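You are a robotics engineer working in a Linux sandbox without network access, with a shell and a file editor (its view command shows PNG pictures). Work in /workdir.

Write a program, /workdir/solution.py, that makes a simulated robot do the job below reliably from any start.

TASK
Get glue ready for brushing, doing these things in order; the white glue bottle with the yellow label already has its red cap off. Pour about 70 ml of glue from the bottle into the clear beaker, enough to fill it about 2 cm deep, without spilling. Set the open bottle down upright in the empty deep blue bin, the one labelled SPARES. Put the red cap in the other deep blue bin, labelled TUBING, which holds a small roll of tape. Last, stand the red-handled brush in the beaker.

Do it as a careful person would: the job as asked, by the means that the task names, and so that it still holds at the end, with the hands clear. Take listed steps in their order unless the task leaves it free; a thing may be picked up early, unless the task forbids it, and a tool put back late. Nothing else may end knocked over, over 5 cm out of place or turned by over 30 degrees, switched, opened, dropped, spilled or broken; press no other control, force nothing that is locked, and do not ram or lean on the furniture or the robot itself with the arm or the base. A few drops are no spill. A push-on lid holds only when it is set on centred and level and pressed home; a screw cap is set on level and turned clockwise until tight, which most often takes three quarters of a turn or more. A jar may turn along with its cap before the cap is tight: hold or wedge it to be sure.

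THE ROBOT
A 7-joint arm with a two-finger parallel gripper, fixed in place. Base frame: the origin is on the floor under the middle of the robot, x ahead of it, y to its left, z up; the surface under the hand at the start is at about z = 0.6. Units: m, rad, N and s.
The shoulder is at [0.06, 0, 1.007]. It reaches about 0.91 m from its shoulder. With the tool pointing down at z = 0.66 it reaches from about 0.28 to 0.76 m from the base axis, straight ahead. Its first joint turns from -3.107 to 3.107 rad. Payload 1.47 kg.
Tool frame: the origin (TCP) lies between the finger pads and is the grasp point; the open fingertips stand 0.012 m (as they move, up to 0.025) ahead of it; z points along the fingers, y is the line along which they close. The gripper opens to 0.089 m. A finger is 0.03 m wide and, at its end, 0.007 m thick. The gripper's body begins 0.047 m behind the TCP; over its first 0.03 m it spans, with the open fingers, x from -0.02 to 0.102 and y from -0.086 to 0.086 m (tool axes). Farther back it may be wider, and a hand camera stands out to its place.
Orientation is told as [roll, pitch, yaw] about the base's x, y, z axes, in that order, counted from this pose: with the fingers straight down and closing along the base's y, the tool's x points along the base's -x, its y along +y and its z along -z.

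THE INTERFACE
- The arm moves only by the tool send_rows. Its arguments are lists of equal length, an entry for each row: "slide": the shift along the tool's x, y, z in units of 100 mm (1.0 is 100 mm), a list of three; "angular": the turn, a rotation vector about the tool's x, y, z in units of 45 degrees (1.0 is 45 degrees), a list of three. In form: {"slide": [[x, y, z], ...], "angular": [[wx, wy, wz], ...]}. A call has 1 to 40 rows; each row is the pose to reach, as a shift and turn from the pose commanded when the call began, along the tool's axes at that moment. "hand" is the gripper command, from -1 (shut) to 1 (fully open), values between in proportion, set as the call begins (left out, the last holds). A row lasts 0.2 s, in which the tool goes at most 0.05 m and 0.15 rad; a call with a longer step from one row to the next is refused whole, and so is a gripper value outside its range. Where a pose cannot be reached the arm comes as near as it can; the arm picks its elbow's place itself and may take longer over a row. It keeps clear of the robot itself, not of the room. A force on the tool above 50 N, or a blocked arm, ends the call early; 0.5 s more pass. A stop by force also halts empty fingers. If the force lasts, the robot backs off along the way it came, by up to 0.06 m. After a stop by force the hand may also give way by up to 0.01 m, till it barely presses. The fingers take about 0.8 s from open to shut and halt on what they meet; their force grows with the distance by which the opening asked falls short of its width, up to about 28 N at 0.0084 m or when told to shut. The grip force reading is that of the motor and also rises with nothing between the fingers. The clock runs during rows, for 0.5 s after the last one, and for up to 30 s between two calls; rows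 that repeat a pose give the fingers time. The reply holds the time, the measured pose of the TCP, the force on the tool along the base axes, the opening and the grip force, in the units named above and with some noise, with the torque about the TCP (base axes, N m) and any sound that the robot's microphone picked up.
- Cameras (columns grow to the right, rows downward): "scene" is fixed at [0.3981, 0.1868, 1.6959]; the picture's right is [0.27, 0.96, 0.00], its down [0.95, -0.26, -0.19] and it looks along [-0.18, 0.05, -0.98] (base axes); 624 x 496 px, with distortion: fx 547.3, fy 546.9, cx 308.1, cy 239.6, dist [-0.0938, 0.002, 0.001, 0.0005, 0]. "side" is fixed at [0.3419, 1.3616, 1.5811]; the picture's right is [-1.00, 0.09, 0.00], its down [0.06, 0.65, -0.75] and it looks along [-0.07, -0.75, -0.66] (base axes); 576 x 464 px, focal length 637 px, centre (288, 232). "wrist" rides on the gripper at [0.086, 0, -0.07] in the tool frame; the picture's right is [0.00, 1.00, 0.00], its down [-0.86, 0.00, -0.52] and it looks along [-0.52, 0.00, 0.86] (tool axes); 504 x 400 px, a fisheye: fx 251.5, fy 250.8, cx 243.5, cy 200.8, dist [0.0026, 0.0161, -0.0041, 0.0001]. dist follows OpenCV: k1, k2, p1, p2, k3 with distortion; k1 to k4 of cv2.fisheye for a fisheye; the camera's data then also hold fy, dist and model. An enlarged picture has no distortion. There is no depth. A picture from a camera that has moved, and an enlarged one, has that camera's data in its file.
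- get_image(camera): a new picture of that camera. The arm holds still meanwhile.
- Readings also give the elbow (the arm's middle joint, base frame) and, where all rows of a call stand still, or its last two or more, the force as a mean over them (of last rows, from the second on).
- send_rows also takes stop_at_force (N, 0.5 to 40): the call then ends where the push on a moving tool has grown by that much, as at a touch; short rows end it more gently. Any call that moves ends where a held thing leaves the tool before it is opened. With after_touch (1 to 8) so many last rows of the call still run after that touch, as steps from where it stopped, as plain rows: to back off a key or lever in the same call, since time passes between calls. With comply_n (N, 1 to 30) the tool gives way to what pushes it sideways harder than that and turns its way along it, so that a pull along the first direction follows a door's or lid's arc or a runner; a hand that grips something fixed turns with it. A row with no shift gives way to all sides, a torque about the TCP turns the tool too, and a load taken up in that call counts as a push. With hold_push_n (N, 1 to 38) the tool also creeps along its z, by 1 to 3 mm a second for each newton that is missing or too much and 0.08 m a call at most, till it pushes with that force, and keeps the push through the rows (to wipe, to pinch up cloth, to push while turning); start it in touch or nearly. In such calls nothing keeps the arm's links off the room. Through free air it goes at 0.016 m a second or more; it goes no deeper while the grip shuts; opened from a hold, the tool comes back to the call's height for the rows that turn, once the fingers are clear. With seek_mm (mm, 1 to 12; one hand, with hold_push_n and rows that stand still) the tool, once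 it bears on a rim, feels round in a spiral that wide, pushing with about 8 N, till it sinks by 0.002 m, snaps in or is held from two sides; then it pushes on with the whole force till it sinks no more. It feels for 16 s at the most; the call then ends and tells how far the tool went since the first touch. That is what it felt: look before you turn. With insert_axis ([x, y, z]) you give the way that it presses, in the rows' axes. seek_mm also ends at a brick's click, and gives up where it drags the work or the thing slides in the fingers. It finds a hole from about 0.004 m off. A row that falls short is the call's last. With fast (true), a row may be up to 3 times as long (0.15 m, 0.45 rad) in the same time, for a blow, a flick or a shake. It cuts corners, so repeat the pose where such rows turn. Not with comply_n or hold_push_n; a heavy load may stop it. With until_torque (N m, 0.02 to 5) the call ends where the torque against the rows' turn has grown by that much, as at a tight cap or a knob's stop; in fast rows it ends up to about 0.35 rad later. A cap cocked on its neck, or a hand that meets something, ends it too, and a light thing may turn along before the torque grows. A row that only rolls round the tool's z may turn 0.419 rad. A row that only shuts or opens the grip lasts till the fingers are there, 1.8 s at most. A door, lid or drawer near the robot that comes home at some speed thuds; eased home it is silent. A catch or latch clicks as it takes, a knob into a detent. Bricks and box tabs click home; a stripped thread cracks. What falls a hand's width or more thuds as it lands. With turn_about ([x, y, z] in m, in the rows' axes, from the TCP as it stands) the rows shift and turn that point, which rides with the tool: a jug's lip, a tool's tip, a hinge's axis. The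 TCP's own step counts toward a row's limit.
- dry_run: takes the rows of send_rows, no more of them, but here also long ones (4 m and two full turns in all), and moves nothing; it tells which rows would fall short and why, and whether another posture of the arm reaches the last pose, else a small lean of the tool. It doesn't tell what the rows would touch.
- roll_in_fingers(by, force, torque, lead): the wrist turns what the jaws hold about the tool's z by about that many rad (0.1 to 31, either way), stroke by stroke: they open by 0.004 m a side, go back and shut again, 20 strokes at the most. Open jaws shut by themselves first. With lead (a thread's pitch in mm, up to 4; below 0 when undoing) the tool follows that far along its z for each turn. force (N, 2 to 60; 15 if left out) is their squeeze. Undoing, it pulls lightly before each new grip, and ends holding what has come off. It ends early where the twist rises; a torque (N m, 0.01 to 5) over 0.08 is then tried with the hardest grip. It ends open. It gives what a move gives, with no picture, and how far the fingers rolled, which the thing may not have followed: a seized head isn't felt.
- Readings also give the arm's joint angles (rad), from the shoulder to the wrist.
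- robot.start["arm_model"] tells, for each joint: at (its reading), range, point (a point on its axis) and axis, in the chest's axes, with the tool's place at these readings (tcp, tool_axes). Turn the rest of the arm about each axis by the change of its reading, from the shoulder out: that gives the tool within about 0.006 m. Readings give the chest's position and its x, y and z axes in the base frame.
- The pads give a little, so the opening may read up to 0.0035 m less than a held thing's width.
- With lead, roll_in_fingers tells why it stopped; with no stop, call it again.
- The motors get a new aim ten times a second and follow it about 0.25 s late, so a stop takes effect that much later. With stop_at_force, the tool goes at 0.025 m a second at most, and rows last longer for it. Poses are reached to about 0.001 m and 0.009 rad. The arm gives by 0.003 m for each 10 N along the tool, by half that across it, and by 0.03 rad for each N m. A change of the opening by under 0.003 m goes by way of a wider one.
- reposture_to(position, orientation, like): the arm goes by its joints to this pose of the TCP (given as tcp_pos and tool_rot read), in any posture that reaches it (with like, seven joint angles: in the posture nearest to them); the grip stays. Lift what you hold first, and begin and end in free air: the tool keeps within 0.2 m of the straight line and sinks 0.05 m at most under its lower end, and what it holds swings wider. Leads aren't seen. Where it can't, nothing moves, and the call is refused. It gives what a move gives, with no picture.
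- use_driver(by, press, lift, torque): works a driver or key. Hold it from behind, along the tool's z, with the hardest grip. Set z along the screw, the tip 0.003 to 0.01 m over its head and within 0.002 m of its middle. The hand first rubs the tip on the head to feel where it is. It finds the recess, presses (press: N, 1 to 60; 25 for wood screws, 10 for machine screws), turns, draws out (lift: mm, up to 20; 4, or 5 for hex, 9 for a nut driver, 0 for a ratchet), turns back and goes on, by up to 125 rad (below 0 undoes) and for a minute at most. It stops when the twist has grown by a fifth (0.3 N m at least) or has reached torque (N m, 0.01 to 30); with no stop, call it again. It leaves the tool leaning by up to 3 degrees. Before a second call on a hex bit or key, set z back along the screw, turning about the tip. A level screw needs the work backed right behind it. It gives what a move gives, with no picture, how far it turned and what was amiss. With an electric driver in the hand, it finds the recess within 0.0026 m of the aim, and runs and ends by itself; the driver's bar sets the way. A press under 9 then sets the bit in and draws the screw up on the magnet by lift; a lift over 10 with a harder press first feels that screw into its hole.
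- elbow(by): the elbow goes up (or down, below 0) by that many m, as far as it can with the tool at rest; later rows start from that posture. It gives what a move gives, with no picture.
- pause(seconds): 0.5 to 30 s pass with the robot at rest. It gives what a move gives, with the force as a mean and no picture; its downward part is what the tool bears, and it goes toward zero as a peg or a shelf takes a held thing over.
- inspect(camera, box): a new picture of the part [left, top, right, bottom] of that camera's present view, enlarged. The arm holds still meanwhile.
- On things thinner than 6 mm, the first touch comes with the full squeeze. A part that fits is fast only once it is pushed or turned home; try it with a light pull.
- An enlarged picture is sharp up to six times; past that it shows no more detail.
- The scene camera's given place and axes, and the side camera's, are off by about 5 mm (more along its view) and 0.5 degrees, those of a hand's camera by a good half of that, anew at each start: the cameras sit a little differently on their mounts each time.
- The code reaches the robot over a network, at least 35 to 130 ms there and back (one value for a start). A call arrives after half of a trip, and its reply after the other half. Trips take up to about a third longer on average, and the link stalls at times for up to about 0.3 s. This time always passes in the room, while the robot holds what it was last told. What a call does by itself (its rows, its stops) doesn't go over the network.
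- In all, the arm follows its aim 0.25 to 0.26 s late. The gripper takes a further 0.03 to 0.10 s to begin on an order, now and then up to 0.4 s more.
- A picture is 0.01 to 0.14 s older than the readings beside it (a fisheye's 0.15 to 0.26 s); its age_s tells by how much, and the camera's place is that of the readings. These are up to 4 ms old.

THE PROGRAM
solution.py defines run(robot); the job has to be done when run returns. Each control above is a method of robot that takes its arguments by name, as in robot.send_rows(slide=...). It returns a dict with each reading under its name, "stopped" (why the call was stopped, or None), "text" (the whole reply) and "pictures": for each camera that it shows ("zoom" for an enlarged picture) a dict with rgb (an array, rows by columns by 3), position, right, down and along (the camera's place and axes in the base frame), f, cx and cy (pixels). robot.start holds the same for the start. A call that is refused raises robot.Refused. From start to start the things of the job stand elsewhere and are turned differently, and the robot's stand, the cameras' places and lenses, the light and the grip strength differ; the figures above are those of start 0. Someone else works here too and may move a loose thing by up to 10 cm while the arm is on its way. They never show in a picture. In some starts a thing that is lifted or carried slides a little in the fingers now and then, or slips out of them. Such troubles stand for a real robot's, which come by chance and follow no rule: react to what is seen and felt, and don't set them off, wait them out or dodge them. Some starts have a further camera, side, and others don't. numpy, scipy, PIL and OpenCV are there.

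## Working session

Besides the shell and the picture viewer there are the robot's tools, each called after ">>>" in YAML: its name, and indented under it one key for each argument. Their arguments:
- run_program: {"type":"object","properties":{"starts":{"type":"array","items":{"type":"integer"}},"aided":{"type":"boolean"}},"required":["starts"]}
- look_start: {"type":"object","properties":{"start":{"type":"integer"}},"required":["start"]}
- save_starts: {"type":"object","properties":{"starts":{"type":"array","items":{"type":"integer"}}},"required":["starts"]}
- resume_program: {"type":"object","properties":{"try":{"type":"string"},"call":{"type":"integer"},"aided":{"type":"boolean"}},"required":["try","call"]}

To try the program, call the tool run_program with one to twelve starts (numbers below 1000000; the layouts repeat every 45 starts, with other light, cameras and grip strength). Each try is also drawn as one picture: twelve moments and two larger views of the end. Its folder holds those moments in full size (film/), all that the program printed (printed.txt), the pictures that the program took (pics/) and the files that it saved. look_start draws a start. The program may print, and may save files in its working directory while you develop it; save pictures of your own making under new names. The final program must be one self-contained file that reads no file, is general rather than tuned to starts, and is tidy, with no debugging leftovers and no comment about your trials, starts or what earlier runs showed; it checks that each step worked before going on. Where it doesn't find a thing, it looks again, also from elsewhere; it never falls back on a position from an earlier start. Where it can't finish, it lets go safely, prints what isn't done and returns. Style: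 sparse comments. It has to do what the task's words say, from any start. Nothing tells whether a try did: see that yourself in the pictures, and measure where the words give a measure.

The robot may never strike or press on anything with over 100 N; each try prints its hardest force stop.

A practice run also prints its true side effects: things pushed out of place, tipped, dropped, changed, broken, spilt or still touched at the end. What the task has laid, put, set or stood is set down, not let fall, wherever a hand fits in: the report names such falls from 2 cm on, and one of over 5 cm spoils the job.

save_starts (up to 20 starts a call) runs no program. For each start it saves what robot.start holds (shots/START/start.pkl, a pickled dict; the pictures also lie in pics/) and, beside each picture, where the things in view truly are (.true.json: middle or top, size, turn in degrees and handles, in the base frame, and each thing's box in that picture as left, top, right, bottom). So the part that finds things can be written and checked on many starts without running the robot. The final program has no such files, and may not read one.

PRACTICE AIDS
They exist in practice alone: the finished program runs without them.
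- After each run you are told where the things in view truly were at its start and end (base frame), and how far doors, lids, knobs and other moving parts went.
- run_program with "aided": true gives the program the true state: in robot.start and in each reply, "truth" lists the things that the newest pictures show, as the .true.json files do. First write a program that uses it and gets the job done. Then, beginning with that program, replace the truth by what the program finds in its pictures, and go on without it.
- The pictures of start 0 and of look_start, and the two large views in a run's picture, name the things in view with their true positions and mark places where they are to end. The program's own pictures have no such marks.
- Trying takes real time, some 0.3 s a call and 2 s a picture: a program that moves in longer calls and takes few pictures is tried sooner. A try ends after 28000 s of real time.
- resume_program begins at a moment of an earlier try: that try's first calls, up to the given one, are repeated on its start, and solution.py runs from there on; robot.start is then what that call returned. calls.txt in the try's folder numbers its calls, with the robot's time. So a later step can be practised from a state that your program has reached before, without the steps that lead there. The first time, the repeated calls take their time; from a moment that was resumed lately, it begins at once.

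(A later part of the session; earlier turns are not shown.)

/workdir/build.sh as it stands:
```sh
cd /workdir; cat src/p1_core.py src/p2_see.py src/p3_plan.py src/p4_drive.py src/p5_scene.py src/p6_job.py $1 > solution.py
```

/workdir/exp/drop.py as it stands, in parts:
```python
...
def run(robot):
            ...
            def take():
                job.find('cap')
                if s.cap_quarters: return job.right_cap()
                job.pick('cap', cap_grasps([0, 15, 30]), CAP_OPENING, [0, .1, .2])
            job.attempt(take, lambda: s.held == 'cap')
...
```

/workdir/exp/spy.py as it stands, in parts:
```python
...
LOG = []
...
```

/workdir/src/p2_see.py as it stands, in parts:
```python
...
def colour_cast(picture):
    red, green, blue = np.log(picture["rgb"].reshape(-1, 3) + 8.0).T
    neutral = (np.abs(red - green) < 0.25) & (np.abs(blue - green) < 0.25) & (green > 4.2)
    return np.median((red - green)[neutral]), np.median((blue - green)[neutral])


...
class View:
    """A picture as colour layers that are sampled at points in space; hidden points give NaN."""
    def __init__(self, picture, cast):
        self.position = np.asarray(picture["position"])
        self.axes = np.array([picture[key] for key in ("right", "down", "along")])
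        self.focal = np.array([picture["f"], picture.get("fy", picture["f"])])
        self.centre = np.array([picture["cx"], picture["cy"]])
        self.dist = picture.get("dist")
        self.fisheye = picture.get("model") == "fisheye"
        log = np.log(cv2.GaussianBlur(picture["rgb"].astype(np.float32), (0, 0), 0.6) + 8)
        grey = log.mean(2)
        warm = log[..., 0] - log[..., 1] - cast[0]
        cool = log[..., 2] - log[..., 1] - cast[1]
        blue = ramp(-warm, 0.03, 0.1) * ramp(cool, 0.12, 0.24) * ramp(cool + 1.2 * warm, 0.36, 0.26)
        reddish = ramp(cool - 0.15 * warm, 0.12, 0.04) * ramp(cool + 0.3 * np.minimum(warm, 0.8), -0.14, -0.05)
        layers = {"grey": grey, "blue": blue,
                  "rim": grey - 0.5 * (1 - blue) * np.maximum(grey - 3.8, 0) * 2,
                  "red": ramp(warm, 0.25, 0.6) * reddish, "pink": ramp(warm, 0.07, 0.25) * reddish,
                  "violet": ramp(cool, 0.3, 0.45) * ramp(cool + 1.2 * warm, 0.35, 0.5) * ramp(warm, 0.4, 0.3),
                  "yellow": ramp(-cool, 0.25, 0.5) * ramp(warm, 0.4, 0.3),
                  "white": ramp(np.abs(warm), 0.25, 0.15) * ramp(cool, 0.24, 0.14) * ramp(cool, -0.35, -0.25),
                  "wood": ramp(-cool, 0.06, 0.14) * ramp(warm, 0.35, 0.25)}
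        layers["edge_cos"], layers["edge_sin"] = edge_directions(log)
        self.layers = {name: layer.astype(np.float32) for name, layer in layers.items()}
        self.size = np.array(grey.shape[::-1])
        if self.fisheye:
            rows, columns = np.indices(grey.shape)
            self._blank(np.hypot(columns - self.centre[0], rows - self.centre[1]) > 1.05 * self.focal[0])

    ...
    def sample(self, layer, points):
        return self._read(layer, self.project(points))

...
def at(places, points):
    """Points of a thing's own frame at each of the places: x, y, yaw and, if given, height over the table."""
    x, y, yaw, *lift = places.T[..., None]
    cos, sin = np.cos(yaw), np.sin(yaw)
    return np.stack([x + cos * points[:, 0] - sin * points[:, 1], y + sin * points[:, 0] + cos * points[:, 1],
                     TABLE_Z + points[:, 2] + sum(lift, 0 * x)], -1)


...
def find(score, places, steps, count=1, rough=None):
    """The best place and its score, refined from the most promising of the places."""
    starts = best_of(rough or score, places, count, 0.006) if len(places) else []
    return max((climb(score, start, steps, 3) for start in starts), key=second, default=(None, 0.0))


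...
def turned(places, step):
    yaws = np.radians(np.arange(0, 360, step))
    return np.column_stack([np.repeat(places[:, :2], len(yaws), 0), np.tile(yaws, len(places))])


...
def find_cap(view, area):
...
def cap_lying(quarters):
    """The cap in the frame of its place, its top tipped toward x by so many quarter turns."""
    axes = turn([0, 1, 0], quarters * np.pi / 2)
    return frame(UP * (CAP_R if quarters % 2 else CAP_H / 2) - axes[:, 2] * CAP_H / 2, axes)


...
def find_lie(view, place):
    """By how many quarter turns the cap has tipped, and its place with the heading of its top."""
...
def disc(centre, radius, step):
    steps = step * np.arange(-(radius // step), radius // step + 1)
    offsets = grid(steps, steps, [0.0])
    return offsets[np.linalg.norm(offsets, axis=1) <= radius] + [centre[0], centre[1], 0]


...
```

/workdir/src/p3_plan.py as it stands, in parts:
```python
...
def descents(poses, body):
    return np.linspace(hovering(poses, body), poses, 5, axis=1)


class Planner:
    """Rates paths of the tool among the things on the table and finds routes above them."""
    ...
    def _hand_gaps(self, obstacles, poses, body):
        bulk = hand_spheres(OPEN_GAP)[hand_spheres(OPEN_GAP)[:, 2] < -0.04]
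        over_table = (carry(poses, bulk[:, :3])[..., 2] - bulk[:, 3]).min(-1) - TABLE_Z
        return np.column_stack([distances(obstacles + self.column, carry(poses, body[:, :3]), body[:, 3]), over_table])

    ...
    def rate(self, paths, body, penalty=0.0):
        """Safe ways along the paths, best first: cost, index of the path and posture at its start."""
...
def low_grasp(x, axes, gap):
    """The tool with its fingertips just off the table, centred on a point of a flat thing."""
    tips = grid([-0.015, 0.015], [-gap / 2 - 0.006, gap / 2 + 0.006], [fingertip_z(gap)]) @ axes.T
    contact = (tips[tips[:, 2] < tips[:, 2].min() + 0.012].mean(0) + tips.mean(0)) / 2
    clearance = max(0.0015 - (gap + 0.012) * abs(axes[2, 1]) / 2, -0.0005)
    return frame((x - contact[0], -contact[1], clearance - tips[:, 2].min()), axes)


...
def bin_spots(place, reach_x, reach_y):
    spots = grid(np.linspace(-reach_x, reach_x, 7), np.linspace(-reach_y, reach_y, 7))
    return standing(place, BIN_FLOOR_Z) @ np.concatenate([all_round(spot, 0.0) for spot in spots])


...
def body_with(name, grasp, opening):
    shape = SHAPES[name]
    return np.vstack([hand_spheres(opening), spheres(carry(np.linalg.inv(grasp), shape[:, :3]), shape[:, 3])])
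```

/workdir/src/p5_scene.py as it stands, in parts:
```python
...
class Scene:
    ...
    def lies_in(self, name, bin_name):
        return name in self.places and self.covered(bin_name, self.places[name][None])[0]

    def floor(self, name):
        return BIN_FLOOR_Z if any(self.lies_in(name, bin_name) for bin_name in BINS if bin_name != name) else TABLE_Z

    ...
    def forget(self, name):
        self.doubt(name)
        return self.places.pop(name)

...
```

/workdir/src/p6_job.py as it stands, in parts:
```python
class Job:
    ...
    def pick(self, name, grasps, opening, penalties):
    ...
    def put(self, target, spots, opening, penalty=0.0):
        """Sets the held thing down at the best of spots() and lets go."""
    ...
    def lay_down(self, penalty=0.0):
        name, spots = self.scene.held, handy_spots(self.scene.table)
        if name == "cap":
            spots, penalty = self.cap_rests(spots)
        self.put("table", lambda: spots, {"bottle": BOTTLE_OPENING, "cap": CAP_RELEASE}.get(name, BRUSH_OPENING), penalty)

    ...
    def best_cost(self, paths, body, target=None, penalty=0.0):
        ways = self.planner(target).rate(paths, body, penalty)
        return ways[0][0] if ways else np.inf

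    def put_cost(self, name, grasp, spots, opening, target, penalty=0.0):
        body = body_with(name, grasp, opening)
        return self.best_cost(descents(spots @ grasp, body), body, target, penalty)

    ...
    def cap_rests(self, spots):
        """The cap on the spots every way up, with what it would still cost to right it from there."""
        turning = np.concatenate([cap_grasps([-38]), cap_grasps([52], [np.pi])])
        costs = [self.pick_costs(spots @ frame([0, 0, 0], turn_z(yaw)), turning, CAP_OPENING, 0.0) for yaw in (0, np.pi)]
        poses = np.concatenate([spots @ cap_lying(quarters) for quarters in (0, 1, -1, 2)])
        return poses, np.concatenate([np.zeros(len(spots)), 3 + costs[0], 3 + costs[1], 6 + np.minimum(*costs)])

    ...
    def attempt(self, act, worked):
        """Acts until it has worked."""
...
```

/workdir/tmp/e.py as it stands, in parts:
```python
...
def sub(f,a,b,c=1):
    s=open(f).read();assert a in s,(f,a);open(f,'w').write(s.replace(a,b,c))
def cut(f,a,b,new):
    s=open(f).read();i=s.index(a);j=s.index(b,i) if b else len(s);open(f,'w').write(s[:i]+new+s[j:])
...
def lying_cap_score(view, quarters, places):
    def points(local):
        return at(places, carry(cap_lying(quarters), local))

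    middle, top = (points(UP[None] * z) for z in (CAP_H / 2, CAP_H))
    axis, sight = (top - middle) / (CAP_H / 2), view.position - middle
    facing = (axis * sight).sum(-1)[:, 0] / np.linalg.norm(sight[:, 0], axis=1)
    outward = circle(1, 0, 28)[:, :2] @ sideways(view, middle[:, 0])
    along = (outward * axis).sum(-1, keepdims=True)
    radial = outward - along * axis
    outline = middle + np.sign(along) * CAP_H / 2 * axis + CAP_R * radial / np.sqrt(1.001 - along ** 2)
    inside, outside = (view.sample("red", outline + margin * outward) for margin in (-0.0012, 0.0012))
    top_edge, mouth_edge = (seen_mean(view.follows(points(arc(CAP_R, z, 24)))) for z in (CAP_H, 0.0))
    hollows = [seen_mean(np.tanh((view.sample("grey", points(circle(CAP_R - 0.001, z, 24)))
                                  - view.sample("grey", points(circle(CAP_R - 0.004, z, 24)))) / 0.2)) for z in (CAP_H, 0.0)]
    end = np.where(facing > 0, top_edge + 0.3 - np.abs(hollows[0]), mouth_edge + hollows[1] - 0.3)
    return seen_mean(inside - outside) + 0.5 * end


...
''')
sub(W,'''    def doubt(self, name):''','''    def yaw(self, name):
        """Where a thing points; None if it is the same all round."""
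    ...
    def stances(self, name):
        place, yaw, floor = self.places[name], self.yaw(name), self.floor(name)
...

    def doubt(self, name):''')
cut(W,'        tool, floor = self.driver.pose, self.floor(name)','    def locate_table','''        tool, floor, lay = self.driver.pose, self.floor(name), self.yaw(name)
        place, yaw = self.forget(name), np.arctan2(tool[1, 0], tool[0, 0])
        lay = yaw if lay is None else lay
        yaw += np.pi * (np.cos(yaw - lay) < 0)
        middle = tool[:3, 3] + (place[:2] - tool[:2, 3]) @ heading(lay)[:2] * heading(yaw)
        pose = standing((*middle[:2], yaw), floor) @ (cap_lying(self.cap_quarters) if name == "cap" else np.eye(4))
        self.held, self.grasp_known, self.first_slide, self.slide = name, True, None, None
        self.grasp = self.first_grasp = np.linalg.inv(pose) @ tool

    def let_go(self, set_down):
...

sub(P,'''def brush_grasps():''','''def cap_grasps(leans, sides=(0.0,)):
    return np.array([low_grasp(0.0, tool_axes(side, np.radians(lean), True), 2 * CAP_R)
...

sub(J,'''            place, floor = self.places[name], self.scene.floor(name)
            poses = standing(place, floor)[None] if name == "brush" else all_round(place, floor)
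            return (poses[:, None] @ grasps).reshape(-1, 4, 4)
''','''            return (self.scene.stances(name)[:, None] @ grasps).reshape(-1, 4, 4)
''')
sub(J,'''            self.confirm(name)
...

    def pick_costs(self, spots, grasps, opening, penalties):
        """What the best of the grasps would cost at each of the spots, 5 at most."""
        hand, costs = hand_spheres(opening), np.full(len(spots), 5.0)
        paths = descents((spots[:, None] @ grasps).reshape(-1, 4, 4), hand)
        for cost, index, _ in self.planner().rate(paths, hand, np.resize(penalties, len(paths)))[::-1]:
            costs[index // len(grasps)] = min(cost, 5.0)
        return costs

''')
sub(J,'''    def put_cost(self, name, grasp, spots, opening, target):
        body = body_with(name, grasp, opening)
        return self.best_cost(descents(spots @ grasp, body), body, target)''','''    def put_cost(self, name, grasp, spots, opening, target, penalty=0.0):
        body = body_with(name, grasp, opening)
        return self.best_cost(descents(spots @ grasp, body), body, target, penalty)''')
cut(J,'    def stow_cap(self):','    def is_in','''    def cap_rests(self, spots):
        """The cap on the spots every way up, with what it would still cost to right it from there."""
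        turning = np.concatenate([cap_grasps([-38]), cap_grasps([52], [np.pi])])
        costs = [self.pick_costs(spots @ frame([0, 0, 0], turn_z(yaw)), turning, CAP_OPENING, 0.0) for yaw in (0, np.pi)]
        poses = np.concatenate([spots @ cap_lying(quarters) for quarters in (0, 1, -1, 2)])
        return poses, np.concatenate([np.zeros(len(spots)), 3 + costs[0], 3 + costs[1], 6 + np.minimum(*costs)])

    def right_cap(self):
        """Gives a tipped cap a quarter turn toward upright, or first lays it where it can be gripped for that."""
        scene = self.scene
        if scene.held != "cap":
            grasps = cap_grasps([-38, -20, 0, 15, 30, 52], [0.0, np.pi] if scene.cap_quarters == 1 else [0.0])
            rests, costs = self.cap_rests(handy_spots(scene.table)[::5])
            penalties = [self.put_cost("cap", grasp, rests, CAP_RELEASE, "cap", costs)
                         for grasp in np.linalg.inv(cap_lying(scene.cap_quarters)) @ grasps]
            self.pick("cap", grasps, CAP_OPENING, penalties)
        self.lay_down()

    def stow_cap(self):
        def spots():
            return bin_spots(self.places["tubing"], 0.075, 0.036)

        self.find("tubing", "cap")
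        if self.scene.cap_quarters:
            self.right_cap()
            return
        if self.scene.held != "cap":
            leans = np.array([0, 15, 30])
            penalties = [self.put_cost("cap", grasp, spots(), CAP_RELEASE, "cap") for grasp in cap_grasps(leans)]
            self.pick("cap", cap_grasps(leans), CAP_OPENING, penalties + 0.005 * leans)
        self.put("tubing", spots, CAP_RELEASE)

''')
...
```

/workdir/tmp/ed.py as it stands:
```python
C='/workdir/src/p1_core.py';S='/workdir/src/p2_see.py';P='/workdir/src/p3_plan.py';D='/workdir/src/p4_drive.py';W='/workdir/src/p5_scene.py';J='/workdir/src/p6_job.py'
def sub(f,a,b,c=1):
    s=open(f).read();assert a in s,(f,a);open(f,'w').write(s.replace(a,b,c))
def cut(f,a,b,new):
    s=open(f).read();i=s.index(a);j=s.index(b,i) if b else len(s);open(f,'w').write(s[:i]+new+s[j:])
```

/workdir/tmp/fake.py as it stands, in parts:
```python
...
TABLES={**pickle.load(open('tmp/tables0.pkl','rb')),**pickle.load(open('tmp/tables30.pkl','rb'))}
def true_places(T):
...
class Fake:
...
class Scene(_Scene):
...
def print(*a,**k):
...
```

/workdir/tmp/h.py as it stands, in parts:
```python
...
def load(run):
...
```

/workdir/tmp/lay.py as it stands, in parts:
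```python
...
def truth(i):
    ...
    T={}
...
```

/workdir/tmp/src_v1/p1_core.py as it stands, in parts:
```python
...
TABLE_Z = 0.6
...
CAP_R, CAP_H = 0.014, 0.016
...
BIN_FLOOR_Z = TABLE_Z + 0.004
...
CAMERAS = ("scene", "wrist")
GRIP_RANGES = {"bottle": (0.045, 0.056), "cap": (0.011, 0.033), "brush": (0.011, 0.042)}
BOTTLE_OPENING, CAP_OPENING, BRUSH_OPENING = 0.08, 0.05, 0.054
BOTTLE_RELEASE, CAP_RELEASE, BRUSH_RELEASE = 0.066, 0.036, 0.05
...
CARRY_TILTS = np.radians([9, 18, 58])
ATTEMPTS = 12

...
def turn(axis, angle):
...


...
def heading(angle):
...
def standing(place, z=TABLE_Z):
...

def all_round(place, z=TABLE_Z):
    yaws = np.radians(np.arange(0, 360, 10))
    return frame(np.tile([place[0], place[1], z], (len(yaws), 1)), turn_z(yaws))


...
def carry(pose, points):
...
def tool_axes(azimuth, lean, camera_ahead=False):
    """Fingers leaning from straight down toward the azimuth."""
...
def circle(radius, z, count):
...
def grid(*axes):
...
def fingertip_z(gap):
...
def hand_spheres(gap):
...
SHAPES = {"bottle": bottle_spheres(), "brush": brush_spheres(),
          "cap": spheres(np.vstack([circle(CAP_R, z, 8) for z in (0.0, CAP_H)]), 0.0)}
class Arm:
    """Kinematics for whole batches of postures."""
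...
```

```bash
cd /workdir; cat > tmp/t41.py <<'EOF'
exec(open('tmp/h.py').read())
import json
np.set_printoptions(precision=3)
def pic(run,i,cam='wrist'):
    p=json.load(open(f'runs/{run}/pics/{i:03d}_{cam}.json'));p['rgb']=cv2.imread(f'runs/{run}/pics/{i:03d}_{cam}.png')[...,::-1].copy();return p
run='022_start100';cast=colour_cast(pic(run,0))
for i in (160,163,166,180,183,186,205,208,211):
    v=View(pic(run,i),cast);t=time.time()
    pl,q=find_cap(v,lambda st:disc((0.25,0.24) if i<170 else (.2,.42),.15,st))
    if pl is None: print(i,'none');continue
    o=[]
    for quarters in range(3):
        spots = turned(disc(pl, 0.008, 0.002), 15 if quarters == 1 else 360)
        spots = np.column_stack([spots, np.zeros(len(spots))])
        best, score = find(partial(lying_cap_score, v, quarters), spots, (0.001, 0.001, 0.1 * (quarters == 1)))
        o.append('%.2f'%score)
    print(i,pl,'%.2f'%q,'d%.2f'%np.linalg.norm(v.position-[*pl[:2],.61]),o,find_lie(v,[*pl,0]),'%.2f'%(time.time()-t))
EOF
python3 tmp/t41.py
cat > tmp/t42.py <<'EOF'
import sys
src=open('tmp/fake.py').read().split("if __name__")[0];exec(src)
Scene.examine_cap=lambda s:True
_lg=Scene.let_go
def lg(s,set_down):
    p=s.driver.pose@np.linalg.inv(s.grasp);_lg(s,set_down);LOG.append('down q%d z%.0f'%(s.cap_quarters,1000*(carry(p,SHAPES['cap'][:,:3])[:,2].min()-.6)))
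Scene.let_go=lg
rng=np.random.default_rng(1)
for i in eval(sys.argv[1]):
    st,T=truth(i);PL=true_places(T);PL['tray']=pickle.load(open('tmp/trays.pkl','rb'))[i%45];TAB=TABLES[i];LOG=[];t0=time.time()
    PL['bottle']=PL['spares'].copy()
    a,b=rng.uniform(-1,1,2)
    if rng.random()<.5: PL['cap']=np.array([*at(PL['tubing'][None],np.array([[-.03+.05*a,.035*b,0]]))[0,0,:2],0]);w='bin'
    else: w='table'
    r=Fake(st);j=r.job=Job(r);s=j.scene;s.cap_fell=True;s.cap_quarters=rng.integers(1,3);s.cap_yaw=rng.uniform(-3,3);q0=s.cap_quarters
    try: j.attempt(j.stow_cap,lambda:not s.held and not s.cap_quarters and s.lies_in('cap','tubing'))
    except Failure as e: LOG.append('FAIL %s'%e)
    builtins.print(i,w,'q%d'%q0,' '.join(LOG),'n%d t%.0f'%(r.n,time.time()-t0),flush=True)
EOF
OMP_NUM_THREADS=1 python3 tmp/t42.py 'range(0,45,4)'
```

```text
160 [0.255 0.243 0.   ] 1.00 d0.29 ['1.07', '0.73', '1.42'] (2, array([0.255, 0.243, 0.   ])) 0.29
163 [0.255 0.243 0.   ] 1.00 d0.18 ['1.14', '0.67', '1.44'] (2, array([0.254, 0.244, 0.   ])) 0.23
166 [0.254 0.243 0.   ] 0.95 d0.12 ['1.24', '0.75', '1.39'] (2, array([0.253, 0.244, 0.   ])) 0.24
180 [0.241 0.433 0.   ] 0.66 d0.27 ['0.94', '0.68', '1.01'] (2, array([0.241, 0.431, 0.   ])) 0.24
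183 [0.242 0.433 0.   ] 0.75 d0.17 ['0.86', '0.83', '1.35'] (2, array([0.242, 0.431, 0.   ])) 0.35
186 [0.242 0.433 0.   ] 0.99 d0.12 ['0.88', '0.95', '1.56'] (2, array([0.242, 0.431, 0.   ])) 0.33
205 [0.241 0.435 0.   ] 0.61 d0.27 ['0.93', '0.61', '0.98'] (2, array([0.241, 0.435, 0.   ])) 0.34
208 [0.241 0.436 0.   ] 0.72 d0.17 ['0.86', '0.78', '1.38'] (2, array([0.242, 0.434, 0.   ])) 0.34
211 [0.241 0.435 0.   ] 0.97 d0.12 ['0.92', '0.92', '1.58'] (2, array([0.242, 0.433, 0.   ])) 0.35
0 bin q2 None(127,48,0.73) cap(7,54,0.41) cap L180 tabl(52,119,0.91) down q2 z1 [2] cap(32,154,0.49) cap L-128 [2] tabl(19,131,0.65) down q1 z0 cap(21,127,0.43) cap L52 tabl(20,144,0.51) down q0 z1 [2] cap(23,112,0.82) cap L-0 tubi(8,54,0.44) down q0 z0 n76 t28
4 bin q2 None(127,77,0.82) [0] !Trying again: there is no safe way to the cap.! [0] !Trying again: there is no safe way to the cap.! [0] !Trying again: there is no safe way to the cap.! FAIL there is no safe way to the cap n5 t8
8 table q2 None(184,68,0.87) cap(32,65,0.37) cap L-128 [2] tabl(19,89,0.27) down q1 z1 cap(21,151,0.69) cap L52 tabl(20,61,0.47) down q0 z1 [2] cap(35,121,0.55) cap L0 tubi(8,67,0.45) down q0 z1 n62 t23
12 bin q1 None(141,129,0.58) [0] !Trying again: there is no safe way to the cap.! [0] !Trying again: there is no safe way to the cap.! [0] !Trying again: there is no safe way to the cap.! FAIL there is no safe way to the cap n4 t22
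16 table q1 None(157,77,0.45) cap(21,111,0.38) cap L52 tabl(20,77,0.37) down q0 z1 cap(39,125,0.43) cap L0 tubi(8,58,0.29) down q0 z1 n40 t11
20 table q1 None(141,114,0.61) cap(21,133,0.61) cap L52 tabl(20,149,0.43) down q0 z1 [2] cap(33,144,0.49) cap L0 tubi(8,67,0.46) down q0 z0 n41 t17
24 table q1 None(141,110,0.72) cap(55,90,0.36) cap L110 tabl(55,89,0.64) down q1 z1 cap(21,99,0.31) cap L52 [2] tabl(20,124,0.41) down q0 z1 [2] cap(42,96,0.26) cap L0 tubi(8,60,0.32) down q0 z1 n64 t24
28 table q2 None(127,76,0.96) cap(31,30,0.12) cap L-128 [2] tabl(13,95,0.52) down q1 z1 [2] cap(16,70,0.35) cap L52 [2] tabl(20,51,0.37) down q0 z0 [2] cap(30,122,0.69) cap L-0 tubi(8,66,0.33) down q0 z0 n60 t12
32 bin q1 None(127,78,0.93) [0] !Trying again: there is no safe way to the cap.! [0] !Trying again: there is no safe way to the cap.! [0] !Trying again: there is no safe way to the cap.! FAIL there is no safe way to the cap n5 t10
36 bin q1 None(141,56,0.45) [0] !Trying again: there is no safe way to the cap.! [0] !Trying again: there is no safe way to the cap.! [0] !Trying again: there is no safe way to the cap.! FAIL there is no safe way to the cap n6 t11
40 table q1 None(141,113,0.62) cap(21,70,0.18) cap L52 [2] tabl(20,116,0.48) down q0 z1 cap(28,125,0.37) cap L0 tubi(7,83,0.17) down q0 z0 n43 t12
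44 bin q1 None(141,106,0.70) [0] !Trying again: there is no safe way to the cap.! [0] !Trying again: there is no safe way to the cap.! [0] !Trying again: there is no safe way to the cap.! FAIL there is no safe way to the cap n5 t18
```

```bash
cd /workdir; cat > tmp/t43.py <<'EOF'
import sys
src=open('tmp/fake.py').read().split("if __name__")[0];exec(src)
P_=builtins.print
def G(xs,leans,rolls=[0]): return np.array([low_grasp(x,tool_axes(0.,np.radians(l),True)@turn([1,0,0],r),2*CAP_R) for x in xs for l in leans for r in rolls])
SETS={'a':(G([0],[0,15,30]),.05),'b':(G([0,-.008],[0,15,25,35,45]),.044),'c':(G([0,-.008],[0,15,25,35,45],[0,-.15,.15,-.3,.3]),.04)}
for i in eval(sys.argv[1]):
    st,T=truth(i);PL=true_places(T);PL['tray']=pickle.load(open('tmp/trays.pkl','rb'))[i%45];TAB=TABLES[i];PL['bottle']=PL['spares'].copy();del PL['cap']
    pl=Planner(Arm(st),TAB,PL);P_(i)
    for y in np.linspace(-.056,.056,9):
        row=''
        for x in np.linspace(-.095,.099,14):
            c=at(PL['tubing'][None],np.array([[x,y,0]]))[0,0]
            ch='.'
            if np.hypot(*(c[:2]-PL['tape'][:2]))<.044: row+='T';continue
            for k,(g,o) in SETS.items():
                h=hand_spheres(o);goals=(all_round(c,BIN_FLOOR_Z)[:,None]@g).reshape(-1,4,4)
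                goals=goals[pl._hand_gaps(pl.things,goals,h).min(1)>.004]
                if len(goals) and pl.rate(descents(goals,h),h): ch=k;break
            row+=ch
        P_(row,flush=True)
for run,c in (('008_start13',(.204,.455)),('011_start4',(-.012,.487)),('019_start22',(.041,.523))):
    st,T=truth(int(run[9:]));P_(run,carry(np.linalg.inv(standing(true_places(T)['tubing'])),np.array([[*c,.6]]))*1000)
EOF
OMP_NUM_THREADS=1 python3 tmp/t43.py '[4,12]'
```

```text
4
..............
..ccbbb...TT..
..bbbbbb.TTTT.
.cccbbb.TTTTTT
.cccccc.TTTTTT
..cccbb.TTTTTT
..bbbabb.TTTT.
..ccaaaa..TT..
...cbbbbc.b...
12
..............
...cbbbb..TT..
..bbbbbb.TTTT.
.cccbbb.TTTTTT
.cccbbb.TTTTTT
.cccbbb.TTTTTT
..bbbabb.TTTT.
..ccaaaa.aTT..
...ccbbc..c...
008_start13 [[  7.78 -28.99   0.  ]]
011_start4 [[24.75 51.62  0.  ]]
019_start22 [[-24.04  38.18   0.  ]]
```

```bash
cd /workdir; cat tmp/ed.py > tmp/e.py; cat >> tmp/e.py <<'EOF'
sub(C,'"cap": (0.011, 0.033)','"cap": (0.011, 0.034)')
sub(C,'BRUSH_OPENING = 0.08, 0.05, 0.054','BRUSH_OPENING = 0.08, 0.044, 0.054')
sub(C,'ATTEMPTS = 12','ATTEMPTS = 16')
sub(S,'layers = {"grey": grey, "blue": blue,','layers = {"grey": grey, "glow": log[..., 0], "blue": blue,')
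sub(S,'view.sample("grey", points(circle(CAP_R - 0.001','view.sample("glow", points(circle(CAP_R - 0.001')
sub(S,'view.sample("grey", points(circle(CAP_R - 0.004','view.sample("glow", points(circle(CAP_R - 0.004')
cut(W,'    def yaw(self, name):','    def doubt','')
cut(W,'        tool, floor, lay = ','        self.held, self.grasp_known, self.first_slide','''        tool, floor = self.driver.pose, self.floor(name)
        place, yaw = self.forget(name), np.arctan2(tool[1, 0], tool[0, 0])
        lay = place[2] if name == "brush" else yaw
        yaw += np.pi * (np.cos(yaw - lay) < 0)
        middle = tool[:3, 3] + (place[:2] - tool[:2, 3]) @ heading(lay)[:2] * heading(yaw)
        pose = standing((*middle[:2], yaw), floor)
        if name == "cap":
            pose = pose @ cap_lying(np.copysign(self.cap_quarters, np.cos(yaw - self.cap_yaw)))
''')
cut(P,'def cap_grasps(','def brush_grasps','''def cap_grasp(lean, side=0.0, x=0.0, roll=0.0):
    return low_grasp(x, tool_axes(side, np.radians(lean), True) @ turn([1, 0, 0], roll), 2 * CAP_R)


def cap_grasps():
    """Plain grasps, two for a quarter turn that lifts the side of +x, others for tight places, and their awkwardness."""
    options = grid([0, 15, 25, 35, 45], [0.0], [0.0, -0.008], [0.0, -0.15, 0.15])
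    return (np.array([cap_grasp(lean) for lean in (0, 15, 30)]), np.array([cap_grasp(-38), cap_grasp(52, np.pi)]),
            np.array([cap_grasp(*option) for option in options]), np.abs(options) @ [0.005, 0, 30, 3])


''')
sub(J,'''            return (self.scene.stances(name)[:, None] @ grasps).reshape(-1, 4, 4)
''','''            place, floor = self.places[name], self.scene.floor(name)
            poses = standing(place, floor)[None] if name == "brush" else all_round(place, floor, self.scene.cap_yaw)
            return (poses[:, None] @ grasps).reshape(-1, 4, 4)
''')
sub(C,'''def all_round(place, z=TABLE_Z):
    yaws = np.radians(np.arange(0, 360, 10))''','''def all_round(place, z=TABLE_Z, first_yaw=0.0):
    yaws = first_yaw + np.radians(np.arange(0, 360, 10))''')
sub(J,'''    def put_cost(self, name, grasp, spots, opening, target, penalty=0.0):
        body = body_with(name, grasp, opening)
        return self.best_cost(descents(spots @ grasp, body), body, target, penalty)''','''    def put_cost(self, name, grasp, spots, opening, target):
        body = body_with(name, grasp, opening)
        return self.best_cost(descents(spots @ grasp, body), body, target)''')
cut(J,'    def cap_rests(self, spots):','    def is_in','''    def cap_rests(self, spots):
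        """The cap on the spots every way up, with what it would still cost to right it from there."""
        ahead, behind = (self.pick_costs(spots @ standing((0, 0, yaw), 0.0), cap_grasps()[1], CAP_OPENING)
                         for yaw in (0, np.pi))
        poses = np.concatenate([spots @ cap_lying(quarters) for quarters in (0, 1, -1, 2)])
        return poses, np.concatenate([0 * ahead, 3 + ahead, 3 + behind, 6 + np.minimum(ahead, behind)])

    def stow_cap(self):
        """Puts the cap in its bin, or first lays it on the table, nearer to upright if it has tipped over."""
        def spots():
            return bin_spots(self.places["tubing"], 0.075, 0.036)

        def bin_cost(grasp):
            return self.put_cost("cap", grasp, spots(), CAP_RELEASE, "cap")

        scene = self.scene
        self.find("tubing", "cap")
        if scene.held != "cap":
            plain, turning, awkward, awkwardness = cap_grasps()
            if scene.cap_quarters:
                direct, costs = turning, np.zeros((len(all_round((0, 0))), len(turning)))
                costs[1:] = np.inf if scene.cap_quarters == 1 else 0.0
            else:
                direct, costs = plain, np.array([[bin_cost(grasp) + 0.08 * k for k, grasp in enumerate(plain)]])
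            penalties = np.hstack([costs, np.tile(min(costs.min(), 5) + 3 + awkwardness, (len(costs), 1))])
            self.pick("cap", np.concatenate([direct, awkward]), CAP_OPENING, penalties)
        if not scene.cap_quarters and np.isfinite(bin_cost(scene.grasp)):
            self.put("tubing", spots, CAP_RELEASE)
        else:
            self.lay_down()

''')
sub(J,'def pick_costs(self, spots, grasps, opening, penalties):','def pick_costs(self, spots, grasps, opening, penalties=0.0):')
sub('exp/drop.py','''return job.right_cap()
                job.pick('cap', cap_grasps([0, 15, 30]), CAP_OPENING, [0, .1, .2])''','''return job.stow_cap()
                job.pick('cap', cap_grasps()[0], CAP_OPENING, [0, .1, .2])''')
EOF
python3 tmp/e.py; python3 tmp/t41.py; OMP_NUM_THREADS=1 python3 tmp/t42.py 'range(0,45,4)'
```

```text
160 [0.255 0.243 0.   ] 1.00 d0.29 ['1.20', '0.81', '0.90'] (0, array([0.255, 0.243, 0.   ])) 0.34
163 [0.255 0.243 0.   ] 1.00 d0.18 ['1.29', '0.86', '0.99'] (0, array([0.254, 0.244, 0.   ])) 0.34
166 [0.254 0.243 0.   ] 0.95 d0.12 ['1.30', '0.82', '1.00'] (0, array([0.253, 0.244, 0.   ])) 0.34
180 [0.241 0.433 0.   ] 0.66 d0.27 ['0.90', '0.73', '1.04'] (2, array([0.241, 0.431, 0.   ])) 0.33
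183 [0.242 0.433 0.   ] 0.75 d0.17 ['0.79', '0.86', '1.41'] (2, array([0.242, 0.431, 0.   ])) 0.34
186 [0.242 0.433 0.   ] 0.99 d0.12 ['0.88', '0.96', '1.57'] (2, array([0.242, 0.431, 0.   ])) 0.33
205 [0.241 0.435 0.   ] 0.61 d0.27 ['0.90', '0.71', '1.01'] (2, array([0.241, 0.435, 0.   ])) 0.34
208 [0.241 0.436 0.   ] 0.72 d0.17 ['0.80', '0.83', '1.43'] (2, array([0.242, 0.434, 0.   ])) 0.33
211 [0.241 0.435 0.   ] 0.97 d0.12 ['0.90', '0.96', '1.59'] (2, array([0.242, 0.433, 0.   ])) 0.36
0 bin q2 None(127,48,0.73) cap(9,54,0.41) cap L180 tabl(52,119,0.91) down q2 z1 [2] cap(32,148,0.51) cap L-128 [2] tabl(19,131,0.65) down q1 z0 [2] cap(32,64,0.46) cap L-38 tabl(13,113,0.51) down q0 z0 cap(51,121,0.87) cap L0 tubi(8,54,0.44) down q0 z0 n77 t32
4 bin q2 None(127,77,0.82) cap(7,63,0.72) cap L-180 tabl(60,116,0.98) down q2 z1 cap(21,79,0.69) cap L142 [2] tabl(26,89,0.36) down q1 z0 [2] cap(21,77,0.87) cap L52 [2] tabl(20,118,0.45) down q0 z0 [2] cap(29,96,0.98) cap L0 tubi(8,66,0.63) down q0 z0 n82 t29
8 table q2 None(184,68,0.87) cap(21,123,0.42) cap L142 tabl(26,130,0.37) down q1 z1 [2] cap(21,83,0.37) cap L52 [2] tabl(20,82,0.50) down q0 z1 cap(24,151,0.40) cap L15 tubi(9,84,0.53) down q0 z1 n58 t24
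12 bin q1 None(141,129,0.58) [2] cap(5,90,0.58) cap L115 tabl(57,131,0.83) down q1 z1 [2] cap(21,143,0.82) cap L52 tabl(20,146,0.47) down q0 z1 [2] cap(47,150,0.49) cap L-0 tubi(8,85,0.43) down q0 z1 n62 t25
16 table q1 None(157,77,0.45) cap(21,111,0.38) cap L52 tabl(20,77,0.37) down q0 z1 cap(39,124,0.43) cap L-0 tubi(8,58,0.29) down q0 z1 n40 t14
20 table q1 None(141,114,0.61) cap(32,151,0.27) cap L-38 tabl(13,178,0.64) down q0 z1 [2] cap(71,132,0.49) cap L0 tubi(8,67,0.46) down q0 z1 n40 t22
24 table q1 None(141,110,0.72) cap(48,102,0.30) cap L115 tabl(52,131,0.39) down q1 z1 [2] cap(21,80,0.55) cap L52 [2] tabl(20,124,0.41) down q0 z1 [2] cap(31,71,0.26) cap L0 tubi(8,67,0.51) down q0 z1 n58 t27
28 table q2 None(127,76,0.96) cap(21,114,0.59) cap L142 [2] tabl(11,84,0.28) down q1 z0 [2] cap(16,70,0.35) cap L52 [2] tabl(20,51,0.37) down q0 z1 [2] cap(26,122,0.69) cap L-0 tubi(8,66,0.33) down q0 z0 n58 t18
32 bin q1 None(127,78,0.93) [0] !Trying again: there is no safe way to the cap.! [0] !Trying again: there is no safe way to the cap.! [0] !Trying again: there is no safe way to the cap.! [0] !Trying again: there is no safe way to the cap.! FAIL there is no safe way to the cap n6 t2
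36 bin q1 None(141,56,0.45) cap(4,82,0.53) cap L90 tabl(60,112,0.37) down q1 z1 cap(21,155,0.78) cap L52 [2] tabl(20,87,0.46) down q0 z1 cap(22,127,0.44) cap L0 tubi(8,66,0.38) down q0 z1 n55 t22
40 table q1 None(141,113,0.62) cap(21,70,0.18) cap L52 [2] tabl(20,116,0.48) down q0 z1 cap(40,98,0.31) cap L-0 tubi(7,83,0.17) down q0 z0 n45 t12
44 bin q1 None(141,106,0.70) cap(5,68,0.54) cap L-90 tabl(53,120,0.61) down q1 z0 [2] cap(32,81,0.54) cap L-38 tabl(13,119,0.57) down q0 z1 [2] cap(71,130,0.46) cap L-0 tubi(8,67,0.49) down q0 z0 n59 t17
```

```bash
cd /workdir; bash build.sh "exp/spy.py exp/drop.py"; python3 -c "import ast;ast.parse(open('/workdir/solution.py').read())"
```

```text
(no output)
```

>>> run_program:
  starts: [13,20]
  aided: true

```text
start 13: the program ran to its end; ended at 548 s after 352 calls; force stops 0; side effects: none; picture: runs/025_start13/film.png
truly, at the start (base frame, m): glue bottle middle [0.3, 0.282, 0.666], turned -62.0 degrees; lab beaker middle [0.47, 0.404, 0.647], turned -166.0 degrees; shelf bin top [0.307, 0.64, 0.604], turned 46.0 degrees; glue bottle cap middle [0.389, 0.177, 0.608], turned -135.0 degrees; shelf bin top [0.189, 0.429, 0.604], turned -135.0 degrees; glue brush middle [0.652, 0.57, 0.606], turned -157.0 degrees
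truly, at the end (base frame, m): glue bottle middle [0.3, 0.282, 0.666], turned -62.0 degrees; lab beaker middle [0.47, 0.404, 0.647], turned -166.0 degrees; shelf bin top [0.307, 0.64, 0.604], turned 46.0 degrees; glue bottle cap middle [0.225, 0.43, 0.612], turned -51.0 degrees; shelf bin top [0.189, 0.429, 0.604], turned -135.0 degrees; glue brush middle [0.652, 0.57, 0.606], turned -157.0 degrees; tubing bin middle [0.189, 0.429, 0.662], turned -135.0 degrees; spares bin middle [0.307, 0.64, 0.662], turned 46.0 degrees; insulating tape middle [0.146, 0.472, 0.613], turned -135.0 degrees; blue parts bin middle [0.467, 0.715, 0.637], turned -124.0 degrees; spanner middle [0.48, 0.706, 0.608], turned -47.0 degrees
DROPPED 0
  examine (0, -14) -> 2 0 [0.441 0.465] ([0.441, 0.467, 0.608], 180, -85.0)
Trying again: the cap lies another way up.
  examine (2, 0) -> 2 0 [0.44  0.465] ([0.441, 0.467, 0.608], 180, -85.0)
  examine (2, 0) -> 2 0 [0.441 0.464] ([0.441, 0.467, 0.608], 180, -85.0)
  examine (2, 46) -> 2 46 [0.421 0.217] ([0.424, 0.217, 0.608], 180, -154.0)
  examine (2, 46) -> 2 46 [0.421 0.217] ([0.424, 0.217, 0.608], 180, -154.0)
  examine (1, -134) -> 1 -134 [0.427 0.218] ([0.424, 0.216, 0.614], 90, -44.0)
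  examine (1, -134) -> 1 -134 [0.427 0.218] ([0.424, 0.216, 0.614], 90, -44.0)
  examine (0, 126) -> 0 126 [0.402 0.311] ([0.402, 0.313, 0.608], 0, 160.0)
  examine (0, 126) -> 0 126 [0.403 0.311] ([0.402, 0.313, 0.608], 0, 160.0)
DROPPED 1
  examine (0, -74) -> 2 0 [0.383 0.375] ([0.383, 0.377, 0.608], 180, -100.0)
Trying again: the cap lies another way up.
  examine (2, 0) -> 2 0 [0.383 0.377] ([0.383, 0.377, 0.608], 180, -100.0)
  examine (2, 0) -> 2 0 [0.382 0.377] ([0.383, 0.377, 0.608], 180, -100.0)
  examine (1, -134) -> 1 -134 [0.423 0.218] ([0.42, 0.215, 0.614], 90, 137.0)
  examine (1, -134) -> 1 -134 [0.423 0.218] ([0.42, 0.215, 0.614], 90, 137.0)
  examine (0, -156) -> 0 -156 [0.399 0.311] ([0.399, 0.312, 0.608], 0, -4.0)
  examine (0, -156) -> 0 -156 [0.4   0.311] ([0.399, 0.312, 0.608], 0, -4.0)
DROPPED 2
  examine (0, -74) -> 0 -74 [0.545 0.478] ([0.547, 0.48, 0.608], 0, -20.0)
  examine (0, -74) -> 0 -74 [0.546 0.477] ([0.547, 0.48, 0.608], 0, -20.0)

start 20: the program ran to its end; ended at 640 s after 409 calls; force stops 0; side effects: none; picture: runs/025_start20/film.png
truly, at the start (base frame, m): glue bottle middle [0.397, 0.18, 0.666], turned 101.0 degrees; lab beaker middle [0.455, 0.524, 0.647], turned -67.0 degrees; shelf bin top [0.205, 0.583, 0.604], turned -135.0 degrees; glue bottle cap middle [0.285, 0.21, 0.608], turned -135.0 degrees; shelf bin top [0.085, 0.462, 0.604], turned -135.0 degrees; glue brush middle [0.594, 0.457, 0.606], turned 4.0 degrees
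truly, at the end (base frame, m): glue bottle middle [0.397, 0.18, 0.666], turned 101.0 degrees; lab beaker middle [0.455, 0.524, 0.647], turned -67.0 degrees; shelf bin top [0.205, 0.583, 0.604], turned -135.0 degrees; glue bottle cap middle [0.084, 0.425, 0.612], turned -132.0 degrees; shelf bin top [0.085, 0.462, 0.604], turned -135.0 degrees; glue brush middle [0.594, 0.457, 0.606], turned 4.0 degrees; tubing bin middle [0.085, 0.462, 0.662], turned -135.0 degrees; spares bin middle [0.205, 0.583, 0.662], turned -135.0 degrees; insulating tape middle [0.042, 0.505, 0.613], turned -135.0 degrees; maroon dust sheet middle [-0.109, 0.529, 0.67]; blue parts bin middle [0.363, 0.748, 0.637], turned -124.0 degrees
0) -> 2 0 [0.474 0.436] ([0.474, 0.436, 0.608], 180, 92.0)
  examine (2, 0) -> 2 0 [0.474 0.436] ([0.474, 0.436, 0.608], 180, 92.0)
  examine (1, -45) -> 1 -45 [0.486 0.326] ([0.486, 0.327, 0.614], 90, -135.0)
  examine (1, -45) -> 1 -45 [0.485 0.327] ([0.486, 0.327, 0.614], 90, -135.0)
  examine (0, -32) -> 0 -32 [0.419 0.316] ([0.421, 0.317, 0.608], 0, 126.0)
  examine (0, -32) -> 0 -32 [0.419 0.315] ([0.421, 0.317, 0.608], 0, 126.0)
DROPPED 1
  examine (0, -75) -> 2 0 [0.437 0.338] ([0.435, 0.339, 0.608], 180, -171.0)
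Trying again: the cap lies another way up.
  examine (2, 0) -> 2 0 [0.435 0.339] ([0.435, 0.339, 0.608], 180, -171.0)
  examine (2, 0) -> 2 0 [0.435 0.339] ([0.435, 0.339, 0.608], 180, -171.0)
   send_rows 317.5 stopped in row 8: the held thing left the tool; the commanded pose is now the measured one [0.9, 0.2, 1.7] None
Trying again: the cap slipped out of the fingers.
  examine (0, 32) -> 1 344 [0.445 0.33 ] ([0.441, 0.331, 0.615], 90, -107.0)
Trying again: the cap lies another way up.
  examine (1, 344) -> 1 164 [0.44  0.331] ([0.441, 0.331, 0.615], 90, -107.0)
Trying again: the cap lies another way up.
  examine (1, 164) -> 1 164 [0.44  0.331] ([0.441, 0.331, 0.615], 90, -107.0)
  examine (1, 164) -> 1 164 [0.44  0.331] ([0.441, 0.331, 0.615], 90, -107.0)
  examine (0, -45) -> 0 -45 [0.49 0.33] ([0.488, 0.33, 0.608], 0, -97.0)
  examine (0, -45) -> 0 -45 [0.49 0.33] ([0.488, 0.33, 0.608], 0, -97.0)
DROPPED 2
  examine (0, -45) -> 2 0 [0.333 0.47 ] ([0.333, 0.472, 0.608], 180, -118.0)
Trying again: the cap lies another way up.
  examine (2, 0) -> 2 0 [0.332 0.472] ([0.333, 0.472, 0.608], 180, -118.0)
  examine (2, 0) -> 2 0 [0.332 0.472] ([0.333, 0.472, 0.608], 180, -118.0)
   send_rows 521.9 stopped in row 12: the held thing left the tool; the commanded pose is now the measured one [0.2, 0.6, 0.3] None
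Trying again: the cap slipped out of the fingers.
  examine (0, -45) -> 1 311 [0.469 0.353] ([0.464, 0.354, 0.615], 90, -139.0)
Trying again: the cap lies another way up.
  examine (1, 311) -> 1 311 [0.464 0.354] ([0.464, 0.354, 0.615], 90, -139.0)
  examine (1, 311) -> 1 311 [0.464 0.354] ([0.464, 0.354, 0.615], 90, -139.0)
   reposture_to 586.2 the held thing left the tool; the commanded pose is now the measured one [0.3, -0.2, 0.4] None
Trying again: the cap slipped out of the fingers.
  examine (0, -67) -> 0 -67 [0.323 0.325] ([0.324, 0.327, 0.608], 0, 97.0)
  examine (0, -67) -> 0 -67 [0.324 0.324] ([0.324, 0.327, 0.608], 0, 97.0)
```

```bash
cd /workdir; ls runs | tail -4; cat runs/025_start20/printed.txt | head -8; cat > tmp/t44.py <<'EOF'
exec(open('tmp/h.py').read())
for run in eval(sys.argv[1]):
    L=pickle.load(open(f'runs/{run}/log.pkl','rb'));n=-1;t=0;print(run)
    for l in L:
        if l['kind']=='call':
            r=l['reply'];t=r.get('time',t)
            if l['name']=='send_rows' and l['args'].get('hand')==-1: print('  grip t%.0f gap %.1f force %.1f'%(t,r['finger_gap']*1000,r['gripper_force']),r['mean force'])
            if 'left the tool' in str(r.get('stopped')): print('  LOST t%.0f z%.3f'%(t,r['tcp_pos'][2]))
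        if l['kind']!='look': continue
        n+=1
        x=[x for x in l.get('truth') or [] if x['name']=='glue bottle cap']
        if l.get('held')=='cap' and x and l['camera']=='wrist':
            c=(np.linalg.inv(l['pose'])@[*x[0]['centre'],1])[:3]
            print('     look',n,'t%.0f'%t,'in tool',c*1000,'tip %.1f'%(1000*fingertip_z(l['gap'])),'gap %.1f'%(l['gap']*1000),'tilt',x[0]['tilt'],'lean %.0f'%np.degrees(np.arccos(-l['pose'][2,2])))
EOF
python3 tmp/t44.py "['025_start20','025_start13']"
```

```text
023_start108
024_start108
025_start13
025_start20
DROPPED 0
  examine (0, -135) -> 2 0 [0.472 0.435] ([0.474, 0.436, 0.608], 180, 92.0)
Trying again: the cap lies another way up.
  examine (2, 0) -> 2 0 [0.474 0.436] ([0.474, 0.436, 0.608], 180, 92.0)
  examine (2, 0) -> 2 0 [0.474 0.436] ([0.474, 0.436, 0.608], 180, 92.0)
  examine (1, -45) -> 1 -45 [0.486 0.326] ([0.486, 0.327, 0.614], 90, -135.0)
  examine (1, -45) -> 1 -45 [0.485 0.327] ([0.486, 0.327, 0.614], 90, -135.0)
  examine (0, -32) -> 0 -32 [0.419 0.316] ([0.421, 0.317, 0.608], 0, 126.0)
025_start20
  grip t85 gap 28.4 force 26.9 [0.08, -0.09, -0.03]
     look 21 t85 in tool [ 2.4  0.1 22.4] tip 24.7 gap 28.4 tilt 0 lean 15
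     look 22 t88 in tool [ 3.   0.1 20.7] tip 24.7 gap 28.4 tilt 1 lean 15
  grip t143 gap 28.7 force 27.2 [-0.12, 0.08, 0.18]
     look 33 t143 in tool [-6.3 -0.5 23.8] tip 24.7 gap 28.7 tilt 180 lean 52
     look 34 t145 in tool [-5.6 -0.6 24. ] tip 24.7 gap 28.6 tilt 180 lean 52
     look 35 t158 in tool [-5.   0.1 22.1] tip 24.7 gap 28.6 tilt 93 lean 38
  grip t204 gap 28.9 force 26.9 [0.12, -0.09, -0.24]
     look 42 t204 in tool [-2.1  0.2 19.2] tip 24.7 gap 28.9 tilt 90 lean 52
     look 43 t207 in tool [-2.1 -0.3 19.6] tip 24.7 gap 28.9 tilt 90 lean 52
     look 44 t220 in tool [-1.7  0.6 19.6] tip 24.7 gap 28.9 tilt 0 lean 38
  grip t256 gap 28.9 force 27.1 [-0.2, 0.14, -0.08]
     look 51 t256 in tool [ 3.5 -0.7 18.9] tip 24.7 gap 28.9 tilt 0 lean 0
     look 52 t259 in tool [ 3.4 -0.1 18.4] tip 24.7 gap 28.9 tilt 0 lean 0
  grip t315 gap 28.9 force 26.7 [-0.31, -0.14, 0.2]
     look 63 t315 in tool [-8.4  0.1 24.1] tip 24.7 gap 28.9 tilt 180 lean 52
  LOST t318 z0.770
  grip t390 gap 28.5 force 26.6 [-0.03, -0.02, 0.18]
     look 79 t390 in tool [ 2.1 -0.5 17.8] tip 24.7 gap 28.5 tilt 91 lean 38
     look 80 t392 in tool [ 2.6  0.2 17.5] tip 24.7 gap 28.5 tilt 90 lean 38
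     look 81 t405 in tool [ 2.2 -0.1 13.4] tip 24.7 gap 28.5 tilt 3 lean 52
  grip t443 gap 28.8 force 26.9 [-0.11, 0.31, -0.16]
     look 88 t443 in tool [ 2.3  0.  18.6] tip 24.7 gap 28.8 tilt 0 lean 0
     look 89 t445 in tool [ 2.6  0.  18.1] tip 24.7 gap 28.8 tilt 0 lean 0
  grip t501 gap 28.6 force 26.7 [0.02, -0.04, -0.02]
     look 102 t501 in tool [-7.4 -0.7 23. ] tip 24.7 gap 28.6 tilt 180 lean 52
     look 103 t504 in tool [-7.5 -0.2 23.5] tip 24.7 gap 28.6 tilt 180 lean 52
     look 104 t518 in tool [-7.5 -0.4 23.1] tip 24.7 gap 28.6 tilt 90 lean 38
  LOST t522 z0.755
  grip t574 gap 28.8 force 27.1 [0.06, -0.15, 0.1]
     look 117 t574 in tool [-0.9  0.3 19.2] tip 24.7 gap 28.8 tilt 90 lean 52
     look 118 t576 in tool [-1.7  0.3 19.1] tip 24.7 gap 28.8 tilt 91 lean 52
  LOST t586 z0.798
  grip t613 gap 28.5 force 26.8 [0.17, 0.1, -0.18]
     look 126 t613 in tool [ 2.3  0.3 17.7] tip 24.7 gap 28.5 tilt 0 lean 0
     look 127 t616 in tool [ 2.   0.2 17.2] tip 24.7 gap 28.5 tilt 0 lean 0
     look 128 t621 in tool [ 1.4  0.7 17.5] tip 24.7 gap 28.5 tilt 0 lean 0
025_start13
  grip t84 gap 28.6 force 23.2 [-0.01, -0.06, -0.12]
     look 23 t84 in tool [ 1.2 -0.6 18. ] tip 24.7 gap 28.6 tilt 0 lean 0
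     look 24 t87 in tool [ 1.1  0.4 18.2] tip 24.7 gap 28.6 tilt 0 lean 0
  grip t142 gap 29.0 force 24.0 [-0.12, 0.08, -0.15]
     look 37 t142 in tool [ 3.   0.3 17.8] tip 24.7 gap 29.0 tilt 180 lean 0
     look 38 t145 in tool [ 2.2 -0.5 17.3] tip 24.7 gap 29.0 tilt 180 lean 0
     look 39 t149 in tool [ 3.2 -0.5 18.3] tip 24.7 gap 29.0 tilt 179 lean 0
  grip t190 gap 28.4 force 23.9 [0.04, 0.04, 0.34]
     look 46 t190 in tool [ 9.   0.3 21.9] tip 24.7 gap 28.4 tilt 180 lean 38
     look 47 t193 in tool [ 8.2 -0.2 21.7] tip 24.7 gap 28.4 tilt 180 lean 38
     look 48 t202 in tool [ 8.8  0.1 22.7] tip 24.7 gap 28.4 tilt 90 lean 52
  grip t249 gap 28.9 force 23.9 [-0.3, 0.01, 0.08]
     look 55 t249 in tool [ 5.1  0.3 15.1] tip 24.7 gap 28.9 tilt 90 lean 38
     look 56 t251 in tool [ 5.1 -0.1 15.5] tip 24.7 gap 28.9 tilt 90 lean 38
     look 57 t261 in tool [ 4.3  0.1 13.9] tip 24.7 gap 28.8 tilt 1 lean 52
  grip t297 gap 28.8 force 23.6 [0.12, -0.08, 0.13]
     look 64 t297 in tool [ 1.7 -0.5 22.3] tip 24.7 gap 28.8 tilt 0 lean 15
     look 65 t299 in tool [ 1.9 -0.1 22.5] tip 24.7 gap 28.8 tilt 0 lean 15
  grip t367 gap 28.8 force 24.3 [0.02, -0.15, 0.0]
     look 80 t367 in tool [-6.9  0.  25.4] tip 24.7 gap 28.8 tilt 180 lean 52
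     look 81 t369 in tool [-7.  -0.2 25.7] tip 24.7 gap 28.8 tilt 180 lean 52
     look 82 t380 in tool [-6.8 -0.2 25.4] tip 24.7 gap 28.4 tilt 85 lean 38
  grip t426 gap 28.7 force 23.3 [-0.03, -0.3, -0.06]
     look 89 t426 in tool [ 5.2  0.3 14.5] tip 24.7 gap 28.7 tilt 90 lean 38
     look 90 t429 in tool [ 6.7 -0.2 14.7] tip 24.7 gap 28.7 tilt 90 lean 38
     look 91 t439 in tool [ 5.3 -0.4 14.4] tip 24.7 gap 28.7 tilt 1 lean 52
  grip t475 gap 28.4 force 24.2 [0.06, 0.1, 0.24]
     look 98 t475 in tool [-5.7  0.1 21.9] tip 24.7 gap 28.4 tilt 0 lean 30
     look 99 t478 in tool [-5.2  0.4 22.5] tip 24.7 gap 28.4 tilt 0 lean 30
  grip t517 gap 28.8 force 24.3 [0.0, -0.16, 0.03]
     look 107 t517 in tool [ 1.8  0.1 19.9] tip 24.7 gap 28.8 tilt 1 lean 0
     look 108 t520 in tool [ 2.6 -0.2 20.2] tip 24.7 gap 28.8 tilt 1 lean 0
     look 109 t525 in tool [ 1.9  0.3 19.6] tip 24.7 gap 28.8 tilt 0 lean 1
```

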